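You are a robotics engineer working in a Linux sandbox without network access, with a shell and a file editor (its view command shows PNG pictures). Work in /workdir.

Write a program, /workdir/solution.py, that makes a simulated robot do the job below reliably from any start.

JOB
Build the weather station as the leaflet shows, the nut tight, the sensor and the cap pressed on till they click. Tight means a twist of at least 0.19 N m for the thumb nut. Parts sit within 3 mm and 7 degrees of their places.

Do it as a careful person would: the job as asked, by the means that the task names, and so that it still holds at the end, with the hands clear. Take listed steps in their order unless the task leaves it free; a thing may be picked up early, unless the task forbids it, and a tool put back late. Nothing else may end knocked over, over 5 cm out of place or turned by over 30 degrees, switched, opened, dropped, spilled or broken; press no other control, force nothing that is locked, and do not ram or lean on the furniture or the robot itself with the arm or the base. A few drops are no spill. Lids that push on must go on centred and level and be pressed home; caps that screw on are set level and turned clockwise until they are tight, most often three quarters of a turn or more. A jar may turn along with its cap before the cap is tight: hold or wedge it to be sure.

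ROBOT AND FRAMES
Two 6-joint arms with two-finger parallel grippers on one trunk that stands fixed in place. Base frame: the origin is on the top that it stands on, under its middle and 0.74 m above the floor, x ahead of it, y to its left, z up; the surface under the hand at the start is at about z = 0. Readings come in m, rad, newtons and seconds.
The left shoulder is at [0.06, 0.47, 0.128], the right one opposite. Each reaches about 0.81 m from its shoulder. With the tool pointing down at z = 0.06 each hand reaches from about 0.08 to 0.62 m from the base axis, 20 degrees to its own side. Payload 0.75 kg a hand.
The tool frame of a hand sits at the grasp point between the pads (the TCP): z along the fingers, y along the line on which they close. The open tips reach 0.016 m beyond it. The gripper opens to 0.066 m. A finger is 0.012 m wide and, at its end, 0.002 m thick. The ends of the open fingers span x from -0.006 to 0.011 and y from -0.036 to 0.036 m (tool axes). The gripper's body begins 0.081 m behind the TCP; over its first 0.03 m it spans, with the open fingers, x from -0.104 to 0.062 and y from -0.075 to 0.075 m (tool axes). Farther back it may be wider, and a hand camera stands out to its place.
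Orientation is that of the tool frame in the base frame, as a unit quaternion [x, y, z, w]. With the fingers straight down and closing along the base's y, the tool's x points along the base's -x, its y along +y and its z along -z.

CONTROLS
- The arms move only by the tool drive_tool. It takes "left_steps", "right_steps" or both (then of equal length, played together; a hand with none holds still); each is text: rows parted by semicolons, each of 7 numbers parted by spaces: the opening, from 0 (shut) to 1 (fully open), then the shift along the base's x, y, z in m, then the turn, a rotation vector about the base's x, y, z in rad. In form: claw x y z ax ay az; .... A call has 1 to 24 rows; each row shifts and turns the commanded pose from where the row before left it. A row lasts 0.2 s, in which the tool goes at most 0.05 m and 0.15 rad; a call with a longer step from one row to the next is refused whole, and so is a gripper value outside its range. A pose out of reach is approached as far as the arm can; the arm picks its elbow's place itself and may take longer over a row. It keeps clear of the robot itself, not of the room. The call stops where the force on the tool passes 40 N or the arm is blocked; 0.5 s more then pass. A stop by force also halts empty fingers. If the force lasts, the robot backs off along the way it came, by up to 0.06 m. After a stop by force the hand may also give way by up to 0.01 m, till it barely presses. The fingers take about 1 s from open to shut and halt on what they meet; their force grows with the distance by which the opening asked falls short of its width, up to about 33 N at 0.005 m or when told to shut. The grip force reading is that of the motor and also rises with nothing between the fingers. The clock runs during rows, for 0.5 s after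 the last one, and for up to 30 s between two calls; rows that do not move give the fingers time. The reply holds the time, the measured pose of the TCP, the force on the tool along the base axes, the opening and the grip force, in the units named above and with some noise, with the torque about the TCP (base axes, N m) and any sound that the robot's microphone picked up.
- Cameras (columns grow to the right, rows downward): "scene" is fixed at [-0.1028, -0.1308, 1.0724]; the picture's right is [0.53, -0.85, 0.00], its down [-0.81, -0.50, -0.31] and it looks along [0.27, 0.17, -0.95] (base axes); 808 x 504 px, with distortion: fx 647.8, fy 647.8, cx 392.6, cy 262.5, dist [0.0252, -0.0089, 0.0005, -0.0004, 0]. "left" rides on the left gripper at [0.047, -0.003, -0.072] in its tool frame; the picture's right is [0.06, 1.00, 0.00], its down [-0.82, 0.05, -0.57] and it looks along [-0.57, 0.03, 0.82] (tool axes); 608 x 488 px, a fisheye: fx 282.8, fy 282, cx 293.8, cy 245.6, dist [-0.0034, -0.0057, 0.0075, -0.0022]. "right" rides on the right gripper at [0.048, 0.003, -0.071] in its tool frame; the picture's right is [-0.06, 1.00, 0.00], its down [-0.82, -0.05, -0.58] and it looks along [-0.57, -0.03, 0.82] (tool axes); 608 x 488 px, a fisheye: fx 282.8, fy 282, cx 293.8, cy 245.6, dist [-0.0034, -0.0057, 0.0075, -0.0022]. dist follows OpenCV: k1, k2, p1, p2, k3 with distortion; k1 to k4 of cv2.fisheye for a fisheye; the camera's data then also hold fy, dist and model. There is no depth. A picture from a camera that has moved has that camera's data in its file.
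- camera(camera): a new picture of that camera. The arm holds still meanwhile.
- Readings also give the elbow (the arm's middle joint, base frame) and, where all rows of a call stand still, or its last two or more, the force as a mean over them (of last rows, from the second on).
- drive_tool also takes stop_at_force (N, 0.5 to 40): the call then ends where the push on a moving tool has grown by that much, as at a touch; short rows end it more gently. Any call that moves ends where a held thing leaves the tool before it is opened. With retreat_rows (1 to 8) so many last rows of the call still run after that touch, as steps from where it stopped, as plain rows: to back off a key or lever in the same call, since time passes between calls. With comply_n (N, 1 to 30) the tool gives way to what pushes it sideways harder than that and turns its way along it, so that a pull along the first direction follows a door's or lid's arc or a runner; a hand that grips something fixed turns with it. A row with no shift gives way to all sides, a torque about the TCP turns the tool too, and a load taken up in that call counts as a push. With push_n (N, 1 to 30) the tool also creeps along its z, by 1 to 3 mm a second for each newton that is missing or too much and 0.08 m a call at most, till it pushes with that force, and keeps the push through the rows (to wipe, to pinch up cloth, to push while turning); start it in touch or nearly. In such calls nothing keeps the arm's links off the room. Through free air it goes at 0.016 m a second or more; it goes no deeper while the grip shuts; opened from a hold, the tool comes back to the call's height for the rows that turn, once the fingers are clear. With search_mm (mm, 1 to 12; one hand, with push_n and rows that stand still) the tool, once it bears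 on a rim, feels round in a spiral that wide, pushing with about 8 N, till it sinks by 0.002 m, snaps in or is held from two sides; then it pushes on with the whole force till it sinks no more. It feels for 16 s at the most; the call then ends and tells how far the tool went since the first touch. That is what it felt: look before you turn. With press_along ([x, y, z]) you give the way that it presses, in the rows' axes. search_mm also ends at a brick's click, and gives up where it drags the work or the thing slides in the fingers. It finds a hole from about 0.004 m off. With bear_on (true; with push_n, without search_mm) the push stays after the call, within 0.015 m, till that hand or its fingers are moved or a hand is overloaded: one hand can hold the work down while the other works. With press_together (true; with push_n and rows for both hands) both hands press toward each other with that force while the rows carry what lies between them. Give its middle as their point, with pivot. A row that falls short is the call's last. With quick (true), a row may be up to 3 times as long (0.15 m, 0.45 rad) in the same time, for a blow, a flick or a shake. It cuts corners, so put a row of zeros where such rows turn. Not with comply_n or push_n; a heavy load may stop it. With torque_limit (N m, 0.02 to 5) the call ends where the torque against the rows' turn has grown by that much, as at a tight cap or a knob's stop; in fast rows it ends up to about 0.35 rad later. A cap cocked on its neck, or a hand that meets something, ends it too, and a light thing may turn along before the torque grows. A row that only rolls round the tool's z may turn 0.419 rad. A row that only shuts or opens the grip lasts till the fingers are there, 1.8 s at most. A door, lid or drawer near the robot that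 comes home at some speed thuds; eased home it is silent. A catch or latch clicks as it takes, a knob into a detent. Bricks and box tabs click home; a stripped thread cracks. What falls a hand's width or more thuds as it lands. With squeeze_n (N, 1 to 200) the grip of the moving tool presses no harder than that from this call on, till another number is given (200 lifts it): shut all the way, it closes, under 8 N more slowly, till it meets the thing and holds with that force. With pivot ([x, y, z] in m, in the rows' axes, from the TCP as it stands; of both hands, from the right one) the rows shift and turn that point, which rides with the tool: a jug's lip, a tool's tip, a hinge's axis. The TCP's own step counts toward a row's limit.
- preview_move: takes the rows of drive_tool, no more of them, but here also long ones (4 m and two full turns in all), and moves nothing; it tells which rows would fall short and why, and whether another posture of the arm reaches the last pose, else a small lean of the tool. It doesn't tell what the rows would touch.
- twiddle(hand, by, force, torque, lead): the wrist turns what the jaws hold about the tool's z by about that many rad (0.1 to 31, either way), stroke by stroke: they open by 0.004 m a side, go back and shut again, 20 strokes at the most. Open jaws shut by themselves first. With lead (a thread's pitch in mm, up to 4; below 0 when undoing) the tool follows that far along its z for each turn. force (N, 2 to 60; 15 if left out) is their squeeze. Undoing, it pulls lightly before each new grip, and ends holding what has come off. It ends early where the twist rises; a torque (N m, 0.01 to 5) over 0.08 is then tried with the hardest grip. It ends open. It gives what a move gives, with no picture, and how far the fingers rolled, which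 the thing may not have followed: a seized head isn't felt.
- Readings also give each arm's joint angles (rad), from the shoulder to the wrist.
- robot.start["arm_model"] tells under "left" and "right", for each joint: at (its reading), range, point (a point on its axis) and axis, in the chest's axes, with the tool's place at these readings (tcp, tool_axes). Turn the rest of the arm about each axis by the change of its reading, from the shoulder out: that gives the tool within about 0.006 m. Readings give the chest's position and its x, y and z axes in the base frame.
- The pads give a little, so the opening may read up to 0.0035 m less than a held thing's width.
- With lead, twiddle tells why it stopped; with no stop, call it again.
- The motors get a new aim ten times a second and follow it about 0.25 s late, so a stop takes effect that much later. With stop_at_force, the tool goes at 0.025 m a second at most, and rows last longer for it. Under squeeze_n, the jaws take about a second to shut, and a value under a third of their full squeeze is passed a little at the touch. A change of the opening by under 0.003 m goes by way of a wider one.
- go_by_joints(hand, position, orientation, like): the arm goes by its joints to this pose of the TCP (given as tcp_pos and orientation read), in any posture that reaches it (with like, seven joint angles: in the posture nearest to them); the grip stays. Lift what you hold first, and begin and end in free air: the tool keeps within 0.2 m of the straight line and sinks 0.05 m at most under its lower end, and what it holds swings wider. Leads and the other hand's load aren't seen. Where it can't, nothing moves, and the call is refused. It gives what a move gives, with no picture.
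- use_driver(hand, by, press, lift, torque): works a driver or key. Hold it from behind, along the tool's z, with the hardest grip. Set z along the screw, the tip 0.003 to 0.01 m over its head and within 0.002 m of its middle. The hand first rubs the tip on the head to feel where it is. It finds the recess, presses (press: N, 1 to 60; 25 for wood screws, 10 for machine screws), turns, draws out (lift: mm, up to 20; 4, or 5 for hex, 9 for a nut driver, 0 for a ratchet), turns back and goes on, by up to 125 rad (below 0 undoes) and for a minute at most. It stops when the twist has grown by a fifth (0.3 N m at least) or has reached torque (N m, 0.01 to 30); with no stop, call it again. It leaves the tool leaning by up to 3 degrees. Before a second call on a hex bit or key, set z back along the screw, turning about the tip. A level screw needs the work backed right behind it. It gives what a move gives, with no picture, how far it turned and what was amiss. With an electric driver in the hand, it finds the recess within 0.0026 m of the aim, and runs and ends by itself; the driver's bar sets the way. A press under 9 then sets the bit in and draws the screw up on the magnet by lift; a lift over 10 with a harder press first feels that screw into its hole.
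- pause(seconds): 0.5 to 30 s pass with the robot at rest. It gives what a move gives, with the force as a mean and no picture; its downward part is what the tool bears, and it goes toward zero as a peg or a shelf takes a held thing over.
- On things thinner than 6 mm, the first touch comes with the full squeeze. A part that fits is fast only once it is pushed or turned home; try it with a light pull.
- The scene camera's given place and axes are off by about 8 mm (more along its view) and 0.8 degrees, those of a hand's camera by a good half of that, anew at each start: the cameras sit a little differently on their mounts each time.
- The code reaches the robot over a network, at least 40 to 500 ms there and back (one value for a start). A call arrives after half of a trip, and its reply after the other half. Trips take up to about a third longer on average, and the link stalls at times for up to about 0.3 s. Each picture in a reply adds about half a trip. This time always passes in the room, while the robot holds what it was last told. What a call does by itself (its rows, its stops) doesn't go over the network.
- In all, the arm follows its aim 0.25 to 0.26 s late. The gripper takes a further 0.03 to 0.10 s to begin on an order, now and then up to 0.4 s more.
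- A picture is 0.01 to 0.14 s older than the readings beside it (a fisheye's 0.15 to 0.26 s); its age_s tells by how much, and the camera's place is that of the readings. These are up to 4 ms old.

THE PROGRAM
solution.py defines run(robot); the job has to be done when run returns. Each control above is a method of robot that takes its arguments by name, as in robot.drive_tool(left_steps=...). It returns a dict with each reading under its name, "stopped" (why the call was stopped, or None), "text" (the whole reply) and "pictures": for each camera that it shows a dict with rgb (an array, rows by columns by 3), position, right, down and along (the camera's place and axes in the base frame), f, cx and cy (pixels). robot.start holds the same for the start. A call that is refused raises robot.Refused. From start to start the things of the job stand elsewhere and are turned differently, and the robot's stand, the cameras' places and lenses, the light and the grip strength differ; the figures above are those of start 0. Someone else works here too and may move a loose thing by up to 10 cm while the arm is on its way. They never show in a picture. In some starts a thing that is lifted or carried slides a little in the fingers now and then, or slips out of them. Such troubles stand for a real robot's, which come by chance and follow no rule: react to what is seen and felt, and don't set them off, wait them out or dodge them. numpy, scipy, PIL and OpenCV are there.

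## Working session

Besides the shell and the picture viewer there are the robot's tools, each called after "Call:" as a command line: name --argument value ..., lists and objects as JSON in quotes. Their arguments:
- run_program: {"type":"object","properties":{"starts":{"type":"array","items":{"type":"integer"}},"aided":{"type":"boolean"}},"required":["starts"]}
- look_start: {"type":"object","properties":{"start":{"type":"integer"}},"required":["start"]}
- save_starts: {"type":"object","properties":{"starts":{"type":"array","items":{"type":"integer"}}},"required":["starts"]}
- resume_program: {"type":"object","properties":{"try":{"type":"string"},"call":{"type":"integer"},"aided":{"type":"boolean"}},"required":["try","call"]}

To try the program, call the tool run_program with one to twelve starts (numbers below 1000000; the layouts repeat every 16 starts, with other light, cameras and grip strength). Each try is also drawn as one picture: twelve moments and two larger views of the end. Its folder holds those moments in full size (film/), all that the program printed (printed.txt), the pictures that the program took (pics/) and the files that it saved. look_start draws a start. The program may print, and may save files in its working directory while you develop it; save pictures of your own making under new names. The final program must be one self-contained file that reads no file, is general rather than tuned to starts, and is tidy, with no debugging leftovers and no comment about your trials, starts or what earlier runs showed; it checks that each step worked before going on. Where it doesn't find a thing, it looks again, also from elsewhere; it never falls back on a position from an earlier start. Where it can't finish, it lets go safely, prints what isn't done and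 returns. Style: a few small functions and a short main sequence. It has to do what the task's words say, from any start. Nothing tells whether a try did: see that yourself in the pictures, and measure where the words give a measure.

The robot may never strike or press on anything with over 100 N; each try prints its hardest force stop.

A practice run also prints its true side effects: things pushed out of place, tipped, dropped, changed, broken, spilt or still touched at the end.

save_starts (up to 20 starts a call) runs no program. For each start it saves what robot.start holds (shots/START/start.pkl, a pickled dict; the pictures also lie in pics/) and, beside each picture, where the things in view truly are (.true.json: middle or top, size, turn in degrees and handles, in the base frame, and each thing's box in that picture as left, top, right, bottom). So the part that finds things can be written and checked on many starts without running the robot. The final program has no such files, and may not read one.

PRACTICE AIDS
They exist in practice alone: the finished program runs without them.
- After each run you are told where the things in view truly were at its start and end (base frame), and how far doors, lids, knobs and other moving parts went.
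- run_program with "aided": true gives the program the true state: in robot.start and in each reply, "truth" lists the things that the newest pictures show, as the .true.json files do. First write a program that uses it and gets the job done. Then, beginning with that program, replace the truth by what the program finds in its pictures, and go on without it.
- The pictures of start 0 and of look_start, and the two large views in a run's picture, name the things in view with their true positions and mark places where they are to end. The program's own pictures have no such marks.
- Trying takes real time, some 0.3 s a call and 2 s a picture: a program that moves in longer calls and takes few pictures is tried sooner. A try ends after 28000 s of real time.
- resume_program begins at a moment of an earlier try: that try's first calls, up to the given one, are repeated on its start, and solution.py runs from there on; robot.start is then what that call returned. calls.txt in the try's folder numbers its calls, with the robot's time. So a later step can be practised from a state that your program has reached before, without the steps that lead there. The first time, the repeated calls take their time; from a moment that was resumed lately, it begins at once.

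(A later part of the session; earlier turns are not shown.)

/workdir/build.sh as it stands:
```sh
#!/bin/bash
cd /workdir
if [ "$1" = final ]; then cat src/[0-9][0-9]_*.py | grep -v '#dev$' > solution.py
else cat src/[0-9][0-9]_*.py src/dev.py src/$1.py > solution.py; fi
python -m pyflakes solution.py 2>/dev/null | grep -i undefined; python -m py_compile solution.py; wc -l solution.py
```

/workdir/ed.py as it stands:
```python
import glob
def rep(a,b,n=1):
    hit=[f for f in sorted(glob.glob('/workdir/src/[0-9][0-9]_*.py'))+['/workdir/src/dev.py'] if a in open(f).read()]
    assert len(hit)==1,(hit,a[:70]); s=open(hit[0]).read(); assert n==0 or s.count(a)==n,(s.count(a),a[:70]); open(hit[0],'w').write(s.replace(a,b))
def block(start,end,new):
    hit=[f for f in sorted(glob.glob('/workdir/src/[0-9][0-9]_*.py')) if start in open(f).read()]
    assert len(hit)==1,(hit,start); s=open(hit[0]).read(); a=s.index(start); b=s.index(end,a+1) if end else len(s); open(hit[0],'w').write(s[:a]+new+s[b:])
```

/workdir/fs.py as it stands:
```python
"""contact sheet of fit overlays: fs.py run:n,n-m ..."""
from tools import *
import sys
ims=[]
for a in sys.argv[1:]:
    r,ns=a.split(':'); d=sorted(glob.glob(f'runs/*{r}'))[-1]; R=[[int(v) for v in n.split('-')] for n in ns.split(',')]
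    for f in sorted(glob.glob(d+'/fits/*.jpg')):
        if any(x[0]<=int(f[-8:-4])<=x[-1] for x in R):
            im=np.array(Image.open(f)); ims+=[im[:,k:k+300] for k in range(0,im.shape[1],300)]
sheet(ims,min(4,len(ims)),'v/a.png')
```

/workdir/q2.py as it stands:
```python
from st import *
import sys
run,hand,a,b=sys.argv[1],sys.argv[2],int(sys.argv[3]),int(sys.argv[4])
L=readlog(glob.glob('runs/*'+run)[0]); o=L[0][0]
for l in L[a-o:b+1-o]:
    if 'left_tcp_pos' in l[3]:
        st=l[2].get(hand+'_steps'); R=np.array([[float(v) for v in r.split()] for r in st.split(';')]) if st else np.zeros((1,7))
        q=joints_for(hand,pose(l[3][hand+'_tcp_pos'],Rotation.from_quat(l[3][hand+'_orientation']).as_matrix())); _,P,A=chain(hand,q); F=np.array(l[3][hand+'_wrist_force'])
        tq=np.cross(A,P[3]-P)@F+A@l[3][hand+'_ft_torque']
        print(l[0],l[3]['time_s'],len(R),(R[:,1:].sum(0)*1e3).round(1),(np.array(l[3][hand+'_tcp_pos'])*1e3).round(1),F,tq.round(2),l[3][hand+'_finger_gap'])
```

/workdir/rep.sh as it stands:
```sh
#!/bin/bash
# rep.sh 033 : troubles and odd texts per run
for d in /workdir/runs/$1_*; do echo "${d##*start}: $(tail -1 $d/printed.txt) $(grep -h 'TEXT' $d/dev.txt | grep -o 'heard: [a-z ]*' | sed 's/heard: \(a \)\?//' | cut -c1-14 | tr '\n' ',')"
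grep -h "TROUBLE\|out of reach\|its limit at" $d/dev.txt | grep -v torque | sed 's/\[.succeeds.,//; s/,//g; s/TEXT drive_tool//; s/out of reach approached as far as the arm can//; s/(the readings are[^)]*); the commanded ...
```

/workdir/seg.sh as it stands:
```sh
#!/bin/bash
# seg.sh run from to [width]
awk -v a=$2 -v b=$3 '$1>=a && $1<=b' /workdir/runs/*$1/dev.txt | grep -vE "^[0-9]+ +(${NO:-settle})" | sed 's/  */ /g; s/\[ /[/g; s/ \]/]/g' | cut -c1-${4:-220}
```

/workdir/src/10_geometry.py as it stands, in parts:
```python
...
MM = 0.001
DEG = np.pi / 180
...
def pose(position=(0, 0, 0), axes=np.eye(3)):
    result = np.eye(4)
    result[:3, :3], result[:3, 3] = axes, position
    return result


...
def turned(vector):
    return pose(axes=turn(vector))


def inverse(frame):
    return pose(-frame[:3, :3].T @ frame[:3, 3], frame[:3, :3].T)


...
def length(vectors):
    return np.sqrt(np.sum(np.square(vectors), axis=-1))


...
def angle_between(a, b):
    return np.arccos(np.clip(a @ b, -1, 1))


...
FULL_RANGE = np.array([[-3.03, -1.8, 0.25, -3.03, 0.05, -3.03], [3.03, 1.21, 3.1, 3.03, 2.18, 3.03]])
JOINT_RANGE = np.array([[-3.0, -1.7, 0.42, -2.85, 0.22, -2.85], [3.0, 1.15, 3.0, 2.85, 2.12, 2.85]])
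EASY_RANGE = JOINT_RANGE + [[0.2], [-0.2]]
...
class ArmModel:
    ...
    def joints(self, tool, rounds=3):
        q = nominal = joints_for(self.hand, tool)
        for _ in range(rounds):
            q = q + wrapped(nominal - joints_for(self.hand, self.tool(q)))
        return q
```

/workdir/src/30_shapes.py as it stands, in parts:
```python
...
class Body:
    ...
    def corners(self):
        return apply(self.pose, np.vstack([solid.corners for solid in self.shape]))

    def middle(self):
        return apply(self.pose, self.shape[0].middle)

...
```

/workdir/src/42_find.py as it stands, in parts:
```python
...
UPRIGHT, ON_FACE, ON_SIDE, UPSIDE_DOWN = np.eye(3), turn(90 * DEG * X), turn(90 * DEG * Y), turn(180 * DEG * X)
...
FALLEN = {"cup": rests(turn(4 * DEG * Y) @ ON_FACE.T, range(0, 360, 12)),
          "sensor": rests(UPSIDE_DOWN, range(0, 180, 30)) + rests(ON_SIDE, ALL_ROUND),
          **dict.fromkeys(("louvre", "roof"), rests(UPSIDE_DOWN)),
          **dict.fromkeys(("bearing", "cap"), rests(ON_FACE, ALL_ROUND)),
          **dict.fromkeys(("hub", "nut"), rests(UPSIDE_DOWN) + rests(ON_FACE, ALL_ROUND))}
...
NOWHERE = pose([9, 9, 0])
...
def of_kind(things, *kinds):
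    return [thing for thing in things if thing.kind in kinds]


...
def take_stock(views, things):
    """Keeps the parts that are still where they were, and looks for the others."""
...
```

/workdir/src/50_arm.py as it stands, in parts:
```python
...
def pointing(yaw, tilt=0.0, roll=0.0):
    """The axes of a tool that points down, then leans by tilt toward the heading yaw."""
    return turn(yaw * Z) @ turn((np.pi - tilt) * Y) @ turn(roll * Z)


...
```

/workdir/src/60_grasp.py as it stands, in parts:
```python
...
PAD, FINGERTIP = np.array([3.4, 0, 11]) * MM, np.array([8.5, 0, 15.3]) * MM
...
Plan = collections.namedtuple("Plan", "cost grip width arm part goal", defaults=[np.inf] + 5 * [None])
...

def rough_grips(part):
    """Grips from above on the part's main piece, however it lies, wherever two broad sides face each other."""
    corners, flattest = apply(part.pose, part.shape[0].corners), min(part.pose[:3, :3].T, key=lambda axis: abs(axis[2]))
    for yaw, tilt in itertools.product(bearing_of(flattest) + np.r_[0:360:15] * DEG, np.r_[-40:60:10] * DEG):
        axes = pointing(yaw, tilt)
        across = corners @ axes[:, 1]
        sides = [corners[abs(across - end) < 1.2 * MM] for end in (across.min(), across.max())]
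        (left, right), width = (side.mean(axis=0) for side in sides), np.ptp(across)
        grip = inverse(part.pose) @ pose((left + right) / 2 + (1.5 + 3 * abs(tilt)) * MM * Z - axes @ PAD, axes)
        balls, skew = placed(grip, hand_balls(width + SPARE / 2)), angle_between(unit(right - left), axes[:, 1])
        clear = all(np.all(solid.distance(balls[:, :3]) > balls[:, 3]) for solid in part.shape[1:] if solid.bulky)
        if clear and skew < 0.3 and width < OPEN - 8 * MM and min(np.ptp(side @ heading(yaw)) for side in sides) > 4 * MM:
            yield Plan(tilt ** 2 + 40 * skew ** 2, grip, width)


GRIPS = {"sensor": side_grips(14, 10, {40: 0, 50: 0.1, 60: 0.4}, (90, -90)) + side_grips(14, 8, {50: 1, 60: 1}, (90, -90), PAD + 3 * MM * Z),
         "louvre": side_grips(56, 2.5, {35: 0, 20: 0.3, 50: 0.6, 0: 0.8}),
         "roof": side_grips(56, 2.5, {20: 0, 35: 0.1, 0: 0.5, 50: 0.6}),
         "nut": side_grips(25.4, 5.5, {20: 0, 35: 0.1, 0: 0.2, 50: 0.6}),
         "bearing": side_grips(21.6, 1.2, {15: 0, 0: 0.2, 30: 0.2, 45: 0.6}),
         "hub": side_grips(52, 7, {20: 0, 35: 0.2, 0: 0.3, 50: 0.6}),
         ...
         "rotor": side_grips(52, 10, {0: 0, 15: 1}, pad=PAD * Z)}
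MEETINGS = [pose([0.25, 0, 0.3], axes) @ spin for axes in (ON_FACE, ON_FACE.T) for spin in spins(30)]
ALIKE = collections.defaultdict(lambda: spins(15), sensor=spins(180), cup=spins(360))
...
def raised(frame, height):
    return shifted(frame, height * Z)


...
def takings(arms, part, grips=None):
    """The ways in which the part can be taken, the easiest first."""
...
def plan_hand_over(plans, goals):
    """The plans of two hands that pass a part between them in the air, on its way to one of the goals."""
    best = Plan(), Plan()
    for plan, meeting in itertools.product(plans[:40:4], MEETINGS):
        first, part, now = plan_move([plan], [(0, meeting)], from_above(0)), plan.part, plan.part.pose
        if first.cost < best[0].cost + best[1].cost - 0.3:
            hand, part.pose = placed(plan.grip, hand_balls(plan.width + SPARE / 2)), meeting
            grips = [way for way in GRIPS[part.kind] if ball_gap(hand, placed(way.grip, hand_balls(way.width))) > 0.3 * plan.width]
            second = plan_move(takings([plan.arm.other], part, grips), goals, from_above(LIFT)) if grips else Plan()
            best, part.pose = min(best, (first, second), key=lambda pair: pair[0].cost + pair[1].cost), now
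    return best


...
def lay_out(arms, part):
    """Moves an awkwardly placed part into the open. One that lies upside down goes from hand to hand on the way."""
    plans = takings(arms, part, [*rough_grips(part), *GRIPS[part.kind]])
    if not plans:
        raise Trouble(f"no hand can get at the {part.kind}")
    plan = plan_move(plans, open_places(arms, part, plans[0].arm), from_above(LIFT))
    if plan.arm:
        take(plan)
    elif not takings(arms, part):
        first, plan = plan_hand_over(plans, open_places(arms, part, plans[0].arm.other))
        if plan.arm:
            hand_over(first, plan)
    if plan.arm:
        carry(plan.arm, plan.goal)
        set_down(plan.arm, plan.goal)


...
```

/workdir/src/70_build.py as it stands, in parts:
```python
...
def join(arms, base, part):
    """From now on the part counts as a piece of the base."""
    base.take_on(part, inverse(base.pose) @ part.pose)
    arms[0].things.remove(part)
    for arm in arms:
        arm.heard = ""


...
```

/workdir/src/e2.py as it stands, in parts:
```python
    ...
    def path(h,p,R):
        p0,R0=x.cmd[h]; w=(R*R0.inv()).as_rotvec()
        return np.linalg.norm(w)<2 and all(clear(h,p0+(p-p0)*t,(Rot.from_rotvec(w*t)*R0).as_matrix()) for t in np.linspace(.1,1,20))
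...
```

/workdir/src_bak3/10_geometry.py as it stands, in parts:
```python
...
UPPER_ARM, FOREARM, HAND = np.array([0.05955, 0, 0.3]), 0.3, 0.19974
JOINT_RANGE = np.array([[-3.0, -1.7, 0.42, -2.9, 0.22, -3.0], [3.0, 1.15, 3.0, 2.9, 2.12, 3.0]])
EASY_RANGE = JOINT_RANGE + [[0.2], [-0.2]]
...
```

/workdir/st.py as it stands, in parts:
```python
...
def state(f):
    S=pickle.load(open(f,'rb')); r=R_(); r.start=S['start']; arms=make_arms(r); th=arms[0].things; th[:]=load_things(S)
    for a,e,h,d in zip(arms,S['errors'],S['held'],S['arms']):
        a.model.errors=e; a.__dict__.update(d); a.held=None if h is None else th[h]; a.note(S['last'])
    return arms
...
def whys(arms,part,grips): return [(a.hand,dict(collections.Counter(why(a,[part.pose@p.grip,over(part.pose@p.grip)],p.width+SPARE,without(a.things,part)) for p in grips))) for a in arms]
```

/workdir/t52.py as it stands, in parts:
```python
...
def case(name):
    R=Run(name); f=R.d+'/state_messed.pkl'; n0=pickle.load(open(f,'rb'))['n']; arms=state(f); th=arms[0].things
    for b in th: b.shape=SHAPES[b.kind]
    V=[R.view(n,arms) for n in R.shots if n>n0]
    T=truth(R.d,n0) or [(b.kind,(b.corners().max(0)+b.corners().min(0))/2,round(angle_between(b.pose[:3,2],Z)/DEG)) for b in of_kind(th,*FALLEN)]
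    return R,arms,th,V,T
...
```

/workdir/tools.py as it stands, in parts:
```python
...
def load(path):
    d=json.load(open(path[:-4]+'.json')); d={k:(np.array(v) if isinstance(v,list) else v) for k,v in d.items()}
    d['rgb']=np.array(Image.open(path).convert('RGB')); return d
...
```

```bash
cd /workdir && export OMP_NUM_THREADS=1 && python - <<'E'
from ed import *
rep("[[-3.0, -1.7, 0.42, -2.85, 0.22, -2.85], [3.0, 1.15, 3.0, 2.85, 2.12, 2.85]]","[[-3.0, -1.7, 0.42, -2.9, 0.22, -3.0], [3.0, 1.15, 3.0, 2.9, 2.12, 3.0]]")
block('def rough_grips(part):','GRIPS = {','''def waist(width, middle, yaws=range(0, 360, 15), axes=UPRIGHT):
    """Grips from all sides that pinch a part across this middle."""
    return [Plan(0, pose(middle * MM, axes @ pointing(yaw * DEG, tilt * DEG)) @ pose(-PAD), width * MM)
            for yaw in yaws for tilt in range(0, 360, 10)]


def rough_grips(part):
    """Grips from above that will do to move a part, however it lies."""
    for plan in WAISTS[part.kind]:
        tool = part.pose @ plan.grip
        tilt = angle_between(tool[:3, 2], -Z)
        if tilt < 55 * DEG and abs(tool[2, 1]) < 0.25:
            yield Plan(tilt ** 2 + 10 * tool[2, 1] ** 2, inverse(part.pose) @ raised(tool, (1.5 + 3 * tilt) * MM), plan.width)


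''')
rep('''MEETINGS = [''','''WAISTS = {"sensor": waist(14, 12.7 * Z, (90, -90)) + waist(8.8, 12.7 * Z, (0, 180)),
          "louvre": waist(56, 4.3 * Z), "roof": waist(56, 4.3 * Z), "nut": waist(25.4, 9.3 * Z),
          "bearing": waist(21.6, 3.5 * Z), "hub": waist(52, 10.5 * Z), "cap": waist(13.4, 12 * Z),
          "cup": waist(32.2, 43.2 * X + Y, [*range(-45, 46, 15), *range(135, 226, 15)], ON_FACE)}
MEETINGS = [''')
E
./build.sh f; cat > t53.py <<'E'
from st import *
C=[(sorted(glob.glob(f'/tmp/sm/{s}/state_t[0-9]*.pkl'),key=os.path.getmtime)[-6],k) for s,k in ((20,'sensor'),(24,'cap'),(31,'sensor'))]
C+=[(f'runs/{r}/state_{s}.pkl',k) for r,s,k in [('031_start40','9','cap'),('033_start56','0','cap'),('033_start57','0','sensor'),('033_start57','t141','sensor'),('031_start41','0','sensor'),('033_start58','12','cup'),('030_start32','t822','cup'),('031_start34','12','cup')]]
for f,k in C:
    arms=state(f); p=of_kind(arms[0].things,k)[0]; G=list(rough_grips(p)); P=takings(arms,p,G+GRIPS[k])
    print(f[-25:],(p.pose[:3,3]/MM).round(),len(G),[(round(float(q.cost),1),round(q.width/MM),round(angle_between(-Z,(p.pose@q.grip)[:3,2])/DEG)) for q in P[:4]],whys(arms,p,G+GRIPS[k])[1][1],P[0].arm.model.joints(p.pose@P[0].grip) if P else '')
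E
python t53.py
```

```text
1912 solution.py
/tmp/sm/20/state_t3.pkl [ 233. -213.   10.] 44 [(0.0, 9, 4), (0.0, 9, 4), (0.0, 9, 7), (0.0, 9, 7)] {'ok': 32, 'slack5': 12, 'jump': 7, 'slack4': 1, 'cup:palm': 1, 'table': 1} [0.94 0.02 2.25 0.07 0.81 1.74]
/tmp/sm/24/state_t380.pkl [ 178. -422.   -0.] 264 [(2.3, 13, 21), (2.5, 13, 31), (2.5, 13, 22), (2.6, 13, 32)] {'self': 201, 'slack2': 35, 'table': 2, 'ok': 6, 'barred': 96, 'jump': 7, 'slack5': 37} [ 0.28 -0.18  2.59  0.05  1.12  0.15]
/tmp/sm/31/state_t3.pkl [ 294. -152.   10.] 44 [(0.1, 9, 5), (0.1, 9, 9), (0.2, 9, 18), (0.2, 9, 13)] {'board:finger': 30, 'table': 2, 'ok': 17, 'jump': 2, 'slack4': 2, 'board:palm': 1} [ 0.91  0.27  1.9   0.06  0.93 -0.22]
s/031_start40/state_9.pkl [ 178. -422.    0.] 264 [(2.1, 13, 20), (2.2, 13, 30), (2.4, 13, 40), (2.5, 13, 21)] {'self': 200, 'slack2': 38, 'table': 2, 'ok': 6, 'barred': 90, 'slack5': 39, 'jump': 9} [ 0.27 -0.18  2.6   0.06  1.1   0.12]
s/033_start56/state_0.pkl [ 179. -422.    1.] 264 [(1.9, 13, 22), (1.9, 13, 23), (1.9, 13, 33), (2.0, 13, 32)] {'self': 197, 'slack2': 35, 'table': 2, 'ok': 7, 'barred': 100, 'jump': 10, 'slack5': 33} [ 0.3  -0.14  2.57  0.04  1.13  0.21]
s/033_start57/state_0.pkl [ 194. -384.    5.] 22 [(2.8, 14, 15), (2.9, 14, 25), (3.1, 14, 25), (3.4, 14, 35)] {'table': 1, 'board:palm': 1, 'hub:palm': 1, 'ok': 4, 'barred': 2, 'self': 9, 'slack2': 7, 'slack5': 2, 'range': 5} [ 0.72 -0.21  2.63 -0.16  0.99 -0.3 ]
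33_start57/state_t141.pkl [ 194. -384.    4.] 22 [] {'table': 1, 'board:palm': 1, 'hub:palm': 1, 'barred': 4, 'self': 5, 'slack2': 11, 'slack5': 4, 'range': 5} 
s/031_start41/state_0.pkl [ 194. -383.    5.] 22 [(3.0, 14, 23), (3.2, 14, 23), (3.3, 14, 33), (4.3, 14, 33)] {'table': 1, 'board:palm': 1, 'ok': 4, 'barred': 3, 'self': 8, 'slack2': 8, 'slack5': 2, 'range': 5} [ 0.76 -0.09  2.55 -0.18  1.09 -0.22]
/033_start58/state_12.pkl [ 203. -310.    9.] 44 [(0.1, 32, 7), (0.1, 32, 7), (0.2, 32, 11), (0.2, 32, 13)] {'barred': 27, 'ok': 26, 'slack5': 1, 'table': 2, 'range': 4} [ 0.51 -0.22  2.55  0.18  0.78  0.47]
30_start32/state_t822.pkl [ 429. -269.    8.] 152 [(0.4, 32, 25), (0.5, 32, 24), (0.6, 32, 22), (0.7, 32, 15)] {'ok': 28, 'leaflet:palm': 65, 'board:palm': 4, 'jump': 10, 'range': 24, 'slack3': 2, 'slack5': 4, 'table': 3, 'leaflet:finger': 28} [ 0.57  0.3   1.91 -0.34  0.55  0.43]
/031_start34/state_12.pkl [ 366. -113.    4.] 86 [(0.0, 32, 0), (0.0, 32, 0), (0.0, 32, 10), (0.0, 32, 10)] {'table': 4, 'ok': 51, 'leaflet:palm': 16, 'range': 6, 'board:finger': 25} [ 0.81  0.5   1.55 -0.08  1.11 -2.3 ]
```

```bash
cd /workdir && export OMP_NUM_THREADS=1 && python - <<'E'
from ed import *
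block('def rough_grips(part):','GRIPS = {','''def rough_grips(part):
    """Grips from above that will do to move a part, however it lies; some of them rock it a little."""
    for plan, rock in itertools.product(WAISTS[part.kind], (0, -8, 8)):
        tool = part.pose @ plan.grip @ turned(rock * DEG * X) @ pose(-PAD)
        tilt = angle_between(tool[:3, 2], -Z)
        if tilt < 55 * DEG and abs(tool[2, 1]) < 0.25:
            grip = inverse(part.pose) @ raised(tool, (1.5 + 3 * tilt) * MM)
            yield Plan(tilt ** 2 + 10 * tool[2, 1] ** 2 + abs(rock) / 5, grip, plan.width)


''')
rep('''    """Grips from all sides that pinch a part across this middle."""
    return [Plan(0, pose(middle * MM, axes @ pointing(yaw * DEG, tilt * DEG)) @ pose(-PAD), width * MM)
            for yaw in yaws for tilt in range(0, 360, 10)]
''','''    """The poses, from all sides, of pads that pinch a part across this middle."""
    return [Plan(0, pose(middle * MM, axes @ pointing(yaw * DEG, tilt * DEG)), width * MM) for yaw in yaws for tilt in range(0, 360, 10)]
''')
rep("[*rough_grips(part), *GRIPS[part.kind]])\n","[*rough_grips(part), *GRIPS[part.kind]])[:80]\n")
rep("plans[:40:4]","plans[::len(plans) // 10 + 1]")
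E
./build.sh f; python t53.py | cut -c1-130; echo "035_start60:t0 034_start48:t0" > load.txt; grep SAVE runs/03[45]*/dev.txt | grep t0
```

```text
1912 solution.py
/tmp/sm/20/state_t3.pkl [ 233. -213.   10.] 132 [(0.0, 9, 4), (0.0, 9, 4), (0.0, 9, 7), (0.0, 9, 7)] {'ok': 99, 'jump': 15, 'slack
/tmp/sm/24/state_t380.pkl [ 178. -422.   -0.] 792 [(2.3, 13, 21), (2.5, 13, 31), (2.5, 13, 22), (2.6, 13, 32)] {'self': 478, 'barr
/tmp/sm/31/state_t3.pkl [ 294. -152.   10.] 130 [(0.1, 9, 5), (0.1, 9, 9), (0.2, 9, 18), (0.2, 9, 13)] {'board:finger': 67, 'ok': 
s/031_start40/state_9.pkl [ 178. -422.    0.] 792 [(2.1, 13, 20), (2.2, 13, 30), (2.4, 13, 40), (2.5, 13, 21)] {'self': 470, 'barr
s/033_start56/state_0.pkl [ 179. -422.    1.] 792 [(1.9, 13, 22), (1.9, 13, 23), (1.9, 13, 33), (2.0, 13, 32)] {'self': 468, 'barr
s/033_start57/state_0.pkl [ 194. -384.    5.] 62 [(2.8, 14, 15), (2.9, 14, 25), (3.1, 14, 25), (3.4, 14, 35)] {'table': 1, 'board:
33_start57/state_t141.pkl [ 194. -384.    4.] 56 [(4.1, 14, 24), (4.3, 14, 24), (4.3, 14, 14), (4.6, 14, 34)] {'table': 2, 'board:
s/031_start41/state_0.pkl [ 194. -383.    5.] 66 [(3.0, 14, 23), (3.2, 14, 23), (3.3, 14, 33), (4.2, 14, 34)] {'table': 2, 'barred
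/033_start58/state_12.pkl [ 203. -310.    9.] 220 [(0.1, 32, 7), (0.1, 32, 7), (0.2, 32, 11), (0.2, 32, 13)] {'barred': 66, 'slack
30_start32/state_t822.pkl [ 429. -269.    8.] 386 [(0.4, 32, 25), (0.5, 32, 24), (0.6, 32, 22), (0.7, 32, 15)] {'table': 7, 'ok': 
/031_start34/state_12.pkl [ 366. -113.    4.] 282 [(0.0, 32, 0), (0.0, 32, 0), (0.0, 32, 10), (0.0, 32, 10)] {'table': 15, 'ok': 1
runs/034_start48/dev.txt:289 SAVE t0 t=730 cpu=355
runs/034_start51/dev.txt:282 SAVE t0 t=715 cpu=345
runs/035_start49/dev.txt:256 SAVE t0 t=561 cpu=106
runs/035_start53/dev.txt:270 SAVE t0 t=645 cpu=118
runs/035_start54/dev.txt:243 SAVE t0 t=532 cpu=141
runs/035_start60/dev.txt:256 SAVE t0 t=578 cpu=139
```

```bash
cd /workdir && export OMP_NUM_THREADS=1 && python - <<'E'
from st import *
for d in glob.glob('runs/034*'):
    S=pickle.load(open(d+'/state_t0.pkl','rb')); S['things']=[(k,pose(p[:3,3]*(X+Y)) if p[2,2]<-.9 else p,e) for k,p,e in S['things']]; pickle.dump(S,open(d+'/state_t0.pkl','wb'))
E
cat > t54.py <<'E'
from t52 import *
for name in sys.argv[1:]:
    R,arms,th,V,T=case(name); t=time.time()
    if name[:3]=='034':
        for b in of_kind(th,*FALLEN): b.pose=NOWHERE
    take_stock(V,th); out=[]
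    for b in of_kind(th,*FALLEN):
        c=(b.corners().max(0)+b.corners().min(0))/2; k,tc,tilt=min([x for x in T if x[0]==b.kind],key=lambda x:length(x[1]-c))
        out.append(f"{b.kind[:3]} {b.match:.2f} {length((tc-c)[:2])/MM:.0f}mm {angle_between(b.pose[:3,2],Z)/DEG:.0f}/{tilt}")
    print(name,'%.0fs'%(time.time()-t),' | '.join(out))
E
(python t54.py 034_start48 035_start49 035_start53 > o1.txt & python t54.py 034_start51 035_start54 035_start60 > o2.txt; wait); cat o1.txt o2.txt
```

```text
034_start48 25s lou 0.91 0mm 2/1 | lou 0.93 0mm 1/0 | lou 0.92 0mm 2/1 | lou 0.88 1mm 5/180 | roo 0.89 4mm 1/180 | hub 0.97 2mm 178/180 | cup 0.90 0mm 91/89 | cup 0.89 0mm 89/96 | cup 0.85 0mm 90/90 | bea 0.96 3mm 3/180 | nut 0.91 2mm 4/180 | cap 1.00 0mm 2/2 | sen 0.87 0mm 1/3
035_start49 29s lou 0.96 6mm 1/0 | lou 0.88 6mm 1/0 | lou 0.94 6mm 0/0 | lou 0.92 5mm 1/0 | roo 1.00 6mm 1/0 | hub 0.85 8mm 90/90 | cup 0.95 10mm 90/90 | cup 0.95 9mm 88/90 | cup 0.93 11mm 89/90 | bea 0.95 8mm 4/180 | nut 0.95 8mm 7/180 | cap 0.98 7mm 93/90 | sen 0.97 7mm 88/90
035_start53 34s lou 0.84 7mm 1/0 | lou 0.78 7mm 1/0 | lou 0.75 7mm 6/175 | lou 0.87 5mm 1/0 | roo 1.00 6mm 2/0 | hub 0.40 14890mm 0/90 | cup 0.97 6mm 90/90 | cup 0.86 7mm 88/90 | cup 0.88 6mm 90/90 | bea 0.97 0mm 3/0 | nut 0.75 5mm 17/90 | cap 0.96 2mm 89/90 | sen 0.81 2mm 4/0
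034_start51 30s lou 0.94 0mm 1/1 | lou 0.90 0mm 0/0 | lou 0.94 0mm 2/1 | lou 0.84 3mm 4/180 | roo 0.81 1mm 3/180 | hub 0.96 3mm 176/180 | cup 0.91 0mm 90/90 | cup 0.95 0mm 90/88 | cup 0.87 0mm 90/90 | bea 0.94 5mm 4/180 | nut 0.90 2mm 11/180 | cap 1.00 0mm 1/1 | sen 0.86 0mm 3/0
035_start54 43s lou 0.95 6mm 0/0 | lou 0.83 6mm 5/180 | lou 0.91 5mm 0/0 | lou 0.97 4mm 1/0 | roo 0.96 4mm 1/180 | hub 0.93 3mm 2/0 | cup 0.73 6mm 89/90 | cup 0.64 6mm 96/90 | cup 0.70 9mm 96/90 | bea 0.93 1mm 6/180 | nut 0.83 3mm 93/90 | cap 0.78 2mm 32/90 | sen 0.87 3mm 5/90
035_start60 40s lou 0.94 4mm 0/0 | lou 0.98 4mm 0/0 | lou 0.94 4mm 1/0 | lou 0.92 4mm 1/0 | roo 0.96 4mm 0/0 | hub 0.84 3mm 90/90 | cup 0.93 5mm 89/90 | cup 0.78 5mm 97/90 | cup 0.73 9mm 86/90 | bea 0.90 5mm 2/180 | nut 0.84 4mm 2/180 | cap 0.88 3mm 92/90 | sen 0.96 3mm 86/90
```

Call:
resume_program --try "035_start60" --call 256

```text
start 60: the program ran to its end; ended at 3313 s after 1130 calls; force stops 0; side effects: none; picture: runs/036_start60/film.png
truly, at the start (base frame, m): mast foot middle [0.273, 0.107, 0.086], turned -84.0 degrees; louvre dish middle [0.391, 0.063, 0.008], turned 27.0 degrees; louvre dish middle [0.315, 0.277, 0.008], turned 19.0 degrees; louvre dish middle [0.132, 0.157, 0.008], turned 71.0 degrees; louvre dish middle [0.272, 0.415, 0.008], turned -162.0 degrees; roof dish middle [0.367, 0.393, 0.008], turned -116.0 degrees; ball bearing middle [0.208, -0.079, 0.021], turned -95.0 degrees; rotor hub middle [0.152, -0.23, 0.019], turned -146.0 degrees; wind cup middle [0.468, -0.18, 0.008], turned -46.0 degrees; wind cup middle [0.169, -0.354, 0.008], turned -97.0 degrees; wind cup middle [0.533, -0.076, 0.008], turned 66.0 degrees; humidity sensor middle [0.311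, -0.156, 0.021], turned 111.0 degrees; thumb nut middle [0.429, -0.078, 0.007], turned 2.0 degrees; mast cap middle [0.393, -0.019, 0.012], turned -141.0 degrees; parts board middle [0.241, -0.127, 0.014], turned -95.0 degrees; leaflet middle [0.55, 0.19, 0.133], turned -92.0 degrees
truly, at the end (base frame, m): mast foot middle [0.235, 0.09, 0.086], turned -60.0 degrees; louvre dish middle [0.234, 0.09, 0.1], turned -141.0 degrees; louvre dish middle [0.234, 0.09, 0.052], turned 165.0 degrees; louvre dish middle [0.234, 0.09, 0.084], turned -15.0 degrees; louvre dish middle [0.234, 0.09, 0.068], turned 75.0 degrees; roof dish middle [0.235, 0.089, 0.116], turned 172.0 degrees; rotor hub middle [0.235, 0.09, 0.151], turned 32.0 degrees; wind cup middle [0.275, 0.11, 0.166], turned 32.0 degrees; wind cup middle [0.232, 0.045, 0.166], turned -88.0 degrees; wind cup middle [0.198, 0.114, 0.166], turned 152.0 degrees; humidity sensor middle [0.218, 0.08, 0.029], turned -61.0 degrees; mast cap middle [0.235, 0.09, 0.176], turned -84.0 degrees; parts board middle [0.241, -0.126, 0.014], turned -95.0 degrees; leaflet middle [0.55, 0.19, 0.133], turned -92.0 degrees
Trouble: stopped in row 10 (right hand): the held thing left the tool; the commanded pose is now the measured one
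Trouble: stopped in row 4 (right hand): the held thing left the tool; the commanded pose is now the measured one
left 0 t=3313 cpu=657
```

```bash
cd /workdir; ls runs | tail -2; ./rep.sh 036; grep " rest \| plan " runs/036*/dev.txt | sed 's/  */ /g' | cut -c1-170
```

```text
035_start60
036_start60
60: left 0 t=3313 cpu=657 snap,pop,snap,snap,
    679 TROUBLE stopped in row 10 (right hand): the held thing left the tool; the commanded pose is now the measured one  mount_nut put_on bring choose lay_out hand_over carr
    1147 TROUBLE stopped in row 4 (right hand): the held thing left the tool; the commanded pose is now the measured one  mount_cup put_on bring take settle follow]
326 rest louvre [320, 323, 326] 0.96 [-0. -0. 1.] 0.96 [-0. -0. 1.] 0.67 [-0. -0. -1.]
334 rest louvre [329, 332, 334] 0.94 [-0. 0. 1.] 0.94 [-0. 0. 1.] 0.64 [-0. -0. -1.]
343 rest louvre [338, 340, 343] 0.94 [-0. -0. 1.] 0.94 [-0. -0. 1.] 0.64 [-0. 0. -1.]
351 rest louvre [346, 349, 351] 0.93 [-0. 0. 1.] 0.93 [-0. 0. 1.] 0.61 [-0. 0. -1.]
359 rest roof [354, 357, 359] 0.97 [-0. -0. 1.] 0.97 [-0. -0. 1.] 0.24 [0. 0. 1.]
366 rest hub [361, 363, 366] 0.79 [ 0. 1. -0.] 0.79 [ 0. 1. -0.] 0.76 [-0. 1. -0.] 0.73 [ 0.1 1. -0. ]
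374 rest cup [369, 371, 374] 0.80 [ 0.2 1. -0. ] 0.80 [ 0.2 1. -0. ] 0.49 [0. 0. 1.] 0.48 [0. 0. 1.]
378 rest cup [318, 376, 378] 0.83 [ 0.2 1. -0. ] 0.83 [ 0.2 1. -0. ] 0.83 [0.2 1. 0. ] 0.40 [0. 0. 1.]
387 rest cup [381, 384, 387] 0.76 [-0.1 -1. 0. ] 0.50 [0. 0. 1.] 0.47 [0. 0. 1.] 0.41 [0. 0. 1.]
395 rest bearing [390, 393, 395] 0.81 [-0. -0. 1.] 0.81 [-0. -0. 1.] 0.39 [0. 0. 1.] 0.37 [0. 0. 1.]
403 rest nut [398, 400, 403] 0.95 [ 0. -0. -1.] 0.62 [-0. -0. 1.] 0.62 [-0. -0. 1.] 0.17 [0. 0. 1.]
411 rest cap [405, 408, 411] 0.92 [-0. 1. 0.] 0.92 [0. 1. 0.] 0.91 [0. 1. 0.] 0.48 [0. 0. 1.]
419 rest sensor [414, 416, 419] 0.89 [-0. 1. 0.] 0.89 [-0. 1. 0.] 0.88 [0. 1. 0.] 0.85 [-0. 1. 0.]
420 plan foot left 3.90 20.00 [-0.97 0.02 1.8 -0.2 0.99 0.52] [-1.23 0.03 1.78 0.16 0.99 -0.57]
441 plan sensor right 1.63 60.00 [ 0.64 0.43 1.82 -0.57 0.56 -1.97] [ 1.48 0.5 1.87 -1.76 0.6 2.27]
491 plan louvre left 0.26 35.00 [-0.99 0.11 2.36 0.96 0.68 -2.07] [-0.9 0.23 1.98 -0.8 0.82 1.66]
533 plan louvre left 0.00 35.00 [-0.68 -0.07 2.61 0.92 0.75 -2.26] [-1.44 0.27 1.86 0.71 1. -1.85]
568 plan louvre left 0.00 35.00 [-1.73 0.22 2.2 0.71 0.97 -2.31] [-1.37 0.09 2.06 0.72 0.67 -1.39]
601 plan louvre right 0.00 35.00 [ 1.11 0.76 1.21 -0.48 0.72 0.97] [ 1.44 0.63 1.12 -0.56 1.21 1.39]
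637 plan roof left 0.02 20.00 [-1.07 -0.01 2.4 0.35 0.93 -2.41] [-1.32 0.26 1.6 0.35 1.27 -1.74]
670 plan nut right 0.28 170.00 [0.52 0.28 1.96 0.11 1.06 0.32] [ 0.84 0.06 1.89 1.87 0.92 -0.69]
753 rest hub [747, 750, 753] 0.77 [ 0. 1. -0.] 0.77 [-0. 1. -0.] 0.68 [0. 1. 0.] 0.66 [ 0.4 0.9 -0. ]
762 rest cup [756, 759, 762] 0.76 [0.2 1. 0. ] 0.75 [0.2 1. 0. ] 0.52 [0. 0. 1.] 0.52 [0.2 1. 0. ]
766 rest cup [745, 764, 766] 0.83 [0.2 1. 0. ] 0.83 [0.2 1. 0. ] 0.83 [0.2 1. 0. ] 0.47 [0. 0. 1.]
775 rest cup [771, 773, 775] 0.71 [-0.1 -1. 0. ] 0.67 [-0.1 -1. 0. ] 0.56 [-0.1 -1. 0.1] 0.47 [0. 0. 1.]
784 rest bearing [778, 781, 784] 0.78 [-0. -0. 1.] 0.78 [-0. -0. 1.] 0.39 [0. 0. 1.] 0.36 [0. 0. 1.]
793 rest nut [787, 790, 793] 0.94 [-0. 0. -1.] 0.61 [-0. -0. 1.] 0.52 [-0. 0. 1.] 0.26 [0. 0. 1.]
802 rest cap [796, 799, 802] 0.87 [0. 1. 0.] 0.87 [-0.1 1. 0. ] 0.85 [-0.1 1. 0. ] 0.47 [0. 0. 1.]
802 plan nut right 0.37 170.00 [ 0.56 0.23 2.03 0.25 0.84 -1.35] [ 1.01 -0.07 2.06 2.36 0.52 -0.55]
812 plan nut left 2.99 20.00 [-0.85 -0.03 1.83 -1.37 0.83 -2.12] [-0.84 0. 2.38 0.47 0.54 -1.27]
832 plan nut left 0.18 20.00 [-0.88 0.18 2.13 0.38 0.96 -2.22] [-1.32 0.3 1.46 0.33 1.46 -1.94]
1029 plan bearing left 0.55 15.00 [-1.44 0.78 1.11 -0.3 1.15 1.26] [-1.06 0.33 1.39 -0.2 1.58 2.31]
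1068 plan hub right 0.60 50.00 [-0.15 0.21 2.23 0.71 1.22 1.03] [ 1.48 0.46 1.35 -0.84 0.94 1.38]
1100 plan cap right 3.42 70.00 [ 1.99 -0.29 2.71 -0.49 0.65 -1.6 ] [ 1.43 0.29 1.76 -1.65 0.53 1.96]
1137 plan cup right 1.86 90.00 [ 0.8 -0.09 2.47 0.23 0.96 0.55] [ 1.48 0.4 1.94 -2.47 0.88 1.16]
1217 rest cup [1212, 1214, 1217] 0.75 [0.2 1. 0. ] 0.75 [0.2 1. 0. ] 0.61 [0.1 1. 0. ] 0.52 [0.1 1. 0.1]
1221 rest cup [1210, 1219, 1221] 0.86 [ 0.2 1. -0. ] 0.86 [ 0.2 1. -0. ] 0.85 [ 0.2 1. -0. ] 0.45 [0. 0. 1.]
1229 rest cup [1224, 1226, 1229] 0.77 [-0.1 -1. 0. ] 0.77 [-0.1 -1. 0. ] 0.51 [-0.1 -1. 0.1] 0.42 [0. 0. 1.]
1233 plan cup right 1.98 90.00 [ 0.89 -0.1 2.47 0.11 0.89 0.42] [ 1.42 0.38 1.98 -2.7 0.83 1.31]
1273 plan cup right 4.50 90.00 [0.79 0.75 1.15 0.29 1.23 1.48] [ 1.52 0.45 1.85 -1.99 1.11 -2.28]
1317 plan cup right 2.73 90.00 [0.62 0.87 0.91 0.26 1.07 2.55] [ 0.74 0.52 1.54 -0.28 0.83 -2.18]
1333 plan rotor left 1.59 0.00 [-1.15 0.21 1.51 -0. 1.39 -0.61] [-1.15 0.2 1.52 -0.01 1.39 -2.24]
1352 plan cup right 1.25 90.00 [0.67 0.64 1.32 0.04 1.18 0.7 ] [ 1.54 0.47 1.81 -2.21 0.93 0.97]
```

```bash
cd /workdir; cp -r src src_bak4; NO=xx ./seg.sh 036_start60 1137 1150 200; grep " roll \|drift" runs/036_start60/dev.txt | sed 's/  */ /g' | cut -c1-130; python q2.py 036_start60 right 1141 1148 | cut -c1-200; ls -l --time-style=+%H:%M runs/036_start60/state_* | awk '{print $6,$7}' | sed 's/runs.*state_//' | sort | tr '\n' ' '
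```

```text
1137 seek observe rotor 0.97/888 d[-0.2 1.2 0.3 -0.1 -0.1 -0.1]
1137 fit observe rotor 0.97/889 d[-0. 0.1 0.1 0. -0. 0.]
1137 handy rotor 0.00 0.86 0.00 [232.25 89.43 140.87] 1.25 inf
1137 plan cup right 1.86 90.00 [0.8 -0.09 2.47 0.23 0.96 0.55] [1.48 0.4 1.94 -2.47 0.88 1.16]
1139 seek take cup 0.66/342 d[1.3 -0.1 0.1 0.1 0.8 1.6]
1141 seek take cup 0.57/745 d[-0. 0.1 0.2 -0.2 0.2 0.4]
1143 settle [-1.37 0.21 -1.75] [0.04 -0.05 0.4]
1144 settle [-1.25 -0.45 -0.61] [-0.49 0.1 -0.01]
1145 settle [-1.15 -0.89 -0.59] [-0.6 0.21 0.12]
1146 settle [-1.28 -1.12 -0.38] [-0.8 0.07 0.26]
1147 TEXT drive_tool {} stopped in row 4 (right hand): the held thing left the tool; the commanded pose is now the measured one
1147 TROUBLE stopped in row 4 (right hand): the held thing left the tool; the commanded pose is now the measured one ['succeeds', 'mount_cup', 'put_on', 'bring', 'take', 'settle', 'follow']
1148 SAVE t1147 t=2682 cpu=471
875 roll 2088.50 [ -1.97 1.1 138.63] [-0.71 0.32] 2.80 24.50 [ 0.8 -2.2 4.9] 0.02
886 roll 2111.40 [ -0.06 1.33 137.87] [ 0.27 -0.35] 2.79 24.50 [-2.1 2.1 -0.7] 0.03
896 roll 2136.40 [ -0.29 0.18 135.05] [ 0.13 -0.05] 2.81 24.50 [ 2. -4.1 5. ] -0.01
907 roll 2159.00 [ -0.8 0.44 135.18] [ 0.73 -0.17] 2.79 24.30 [0.6 0.5 3.7] 0.03
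917 roll 2180.30 [ -1.24 0.55 132.62] [0.18 0.06] 2.80 24.60 [-1.3 3.1 2.7] 0.04
929 roll 2208.30 [ -0.82 0.66 130.37] [ 0.82 -0.22] 2.79 24.60 [0.2 0.8 3.9] -0.01
939 roll 2227.80 [ -0.33 1.18 127.45] [0.21 0.73] -1.70 24.80 [-1.9 3.6 18.1] 0.11
951 roll 2248.40 [ -0.18 0.14 127.63] [0.19 0.84] -1.71 24.30 [ 2.4 -4.8 22.8] 0.06
962 roll 2271.40 [ -0.41 1.49 127.54] [0.13 1.06] -1.71 24.50 [ 1.6 -4.5 20.7] 0.10
976 roll 2298.90 [ 0.29 0.41 127.81] [0.45 0.32] -1.71 24.60 [-1.5 -1. 17.5] 0.14
987 roll 2322.40 [ -0.29 1.82 128.03] [0.32 0.76] -1.71 24.30 [-0.1 -1.5 16.1] 0.12
999 roll 2348.30 [ -0.17 2.14 127.5 ] [0.41 0.43] -1.71 24.60 [-0.9 -0.7 17.5] 0.11
1014 roll 2377.10 [ -0.46 1.43 127.41] [0.03 0.39] -1.98 24.50 [ 0.9 -0.3 1. ] -0.11
1024 roll 2392.90 [ -0.96 1.38 127.55] [-0.4 0.99] -2.53 24.60 [ 1.6 -7.4 23.4] 0.61
1077 drift [ 0.01 -0. -0. -0.02 0.01 0.04]
1142 2672.7 5 [ -3.5  -0.8 -12.8  -6.1   1.2   4.8] [ 180.1 -296.4   42.5] [-1.1 -1.8 -1.4] [-0.11 -0.01  0.58 -0.06 -0.14 -0.03] 0.0186
1143 2674.7 7 [ -5.4  -1.  -20.5  -1.8  -2.2  -1.2] [ 175.7 -298.5   23.1] [-2.6 -5.5  7.1] [-0.6  -2.12 -0.11  0.09  0.1   0.11] 0.0189
1144 2676.6 4 [-0.6  0.1 -0.7  9.4 -0.6  1.2] [ 175.6 -297.9   22. ] [ 3.1 -0.9  3.6] [-0.54 -0.45 -0.78 -0.19  0.29 -0.06] 0.0189
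1145 2678.0 4 [-0.5 -0.3 -0.3  0.   0.9 -1.6] [ 175.5 -297.5   22. ] [5.4 0.9 7.8] [-0.64 -1.18 -2.23 -0.21  0.33 -0.04] 0.0189
1146 2679.4 4 [ 0.1  0.3  0.2  0.9 -1.9 -0.3] [ 175.7 -297.3   21.8] [ 2.  -0.3  3.8] [-0.35 -0.83 -1.05 -0.09 -0.01 -0.03] 0.0189
1147 2680.8 4 [-0.2 -0.6 -0.3  0.8  4.  -0.6] [ 175.  -297.5   21.8] [ 0.4 -0.7  0.6] [-0.17  0.03  0.12  0.02  0.21  0.01] 0.0203
1148 2681.6 1 [0. 0. 0. 0. 0. 0.] [ 175.  -297.5   21.8] [ 0.2 -0.1  0.3] [-0.05  0.12  0.11  0.04  0.2   0.03] 0.0182
08:59 0.pkl 08:59 handy0.pkl 09:00 slot.pkl 09:01 1.pkl 09:03 2.pkl 09:05 3.pkl 09:06 4.pkl 09:08 5.pkl 09:10 6.pkl 09:10 t679.pkl 09:19 thread.pkl 09:33 7.pkl 09:37 8.pkl 09:40 9.pkl 09:43 10.pkl 09:44 t1147.pkl 09:52 11.pkl 09:56 12.pkl 10:01 handy12.pkl 
```

```bash
cd /workdir; export OMP_NUM_THREADS=1; ./seg.sh 036_start60 1233 1320 150 | grep "take\|gap\|seated\|fit observe cup"; python fs.py 036_start60:1141,1237,1277,1072,1104,1285-1290
```

```text
1235 seek take cup 0.76/331 d[0.7 -0.3 1. -0.9 0.2 1.1]
1237 seek take cup 0.59/720 d[-1.1 0. 0.1 -3.4 0.3 -0.2]
1240 gap 3.80 4.20
1246 fit observe cup 0.79/598 d[0.1 0.5 -0.1 -0.2 0.1 0.6] rotor 0.95/1285 d[-0. -0.1 0. -0. 0. -0.] rel [15.3 -1.3 61.9] [0.4 1.4] 2
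1249 fit observe cup 0.78/566 d[0.1 0.6 -0.2 -0.1 -0.1 0.6] rotor 0.92/1266 d[-0. -0.1 0. -0. 0. -0.] rel [15.3 -0.1 48.4] [0.2 -0.3] 0
1261 fit observe cup 0.82/376 d[0.1 0.8 0. -0.6 -0.2 0.6] rotor 0.81/1128 d[-0.1 -0.3 0.1 -0.1 -0. -0.4] rel [17. 0.1 28.2] [0.7 2.1] 1
1267 seated cup [0.15 0.06 0.21] 2.36
1276 seek take cup 0.82/327 d[0.8 0.6 0.8 -0.9 0.8 -0.9]
1278 seek take cup 0.82/723 d[0.1 -0.1 1. 0. 2.4 0.5]
1282 gap 3.80 4.20
1290 fit observe cup 0.84/607 d[0.7 0.2 -0. -0. 0. -0.2] rotor 0.84/1748 d[-0.3 -0. 0.1 0.1 -0. 0.1] rel [-7.5 9.5 66.3] [-2.3 0.1] 118
1293 fit observe cup 0.85/550 d[0.6 0.2 -0. 0.1 0.2 -0.3] rotor 0.85/1612 d[-0.1 -0. 0. -0. -0. 0.1] rel [-7.3 13.3 48.1] [-0.3 0.6] 119
1305 fit observe cup 0.87/344 d[0.3 0.1 -0.1 1.1 -1.9 -0.3] rotor 0.75/1576 d[-0.1 -0.1 0. 0. -0. 0.1] rel [-7.9 14.9 27.9] [3.6 2.1] 120
1311 seated cup [0.5 -0.29 0.19] 2.02
1320 seek take cup 0.86/355 d[1.3 -0.1 0.7 -0.7 -0. -0.5]
```

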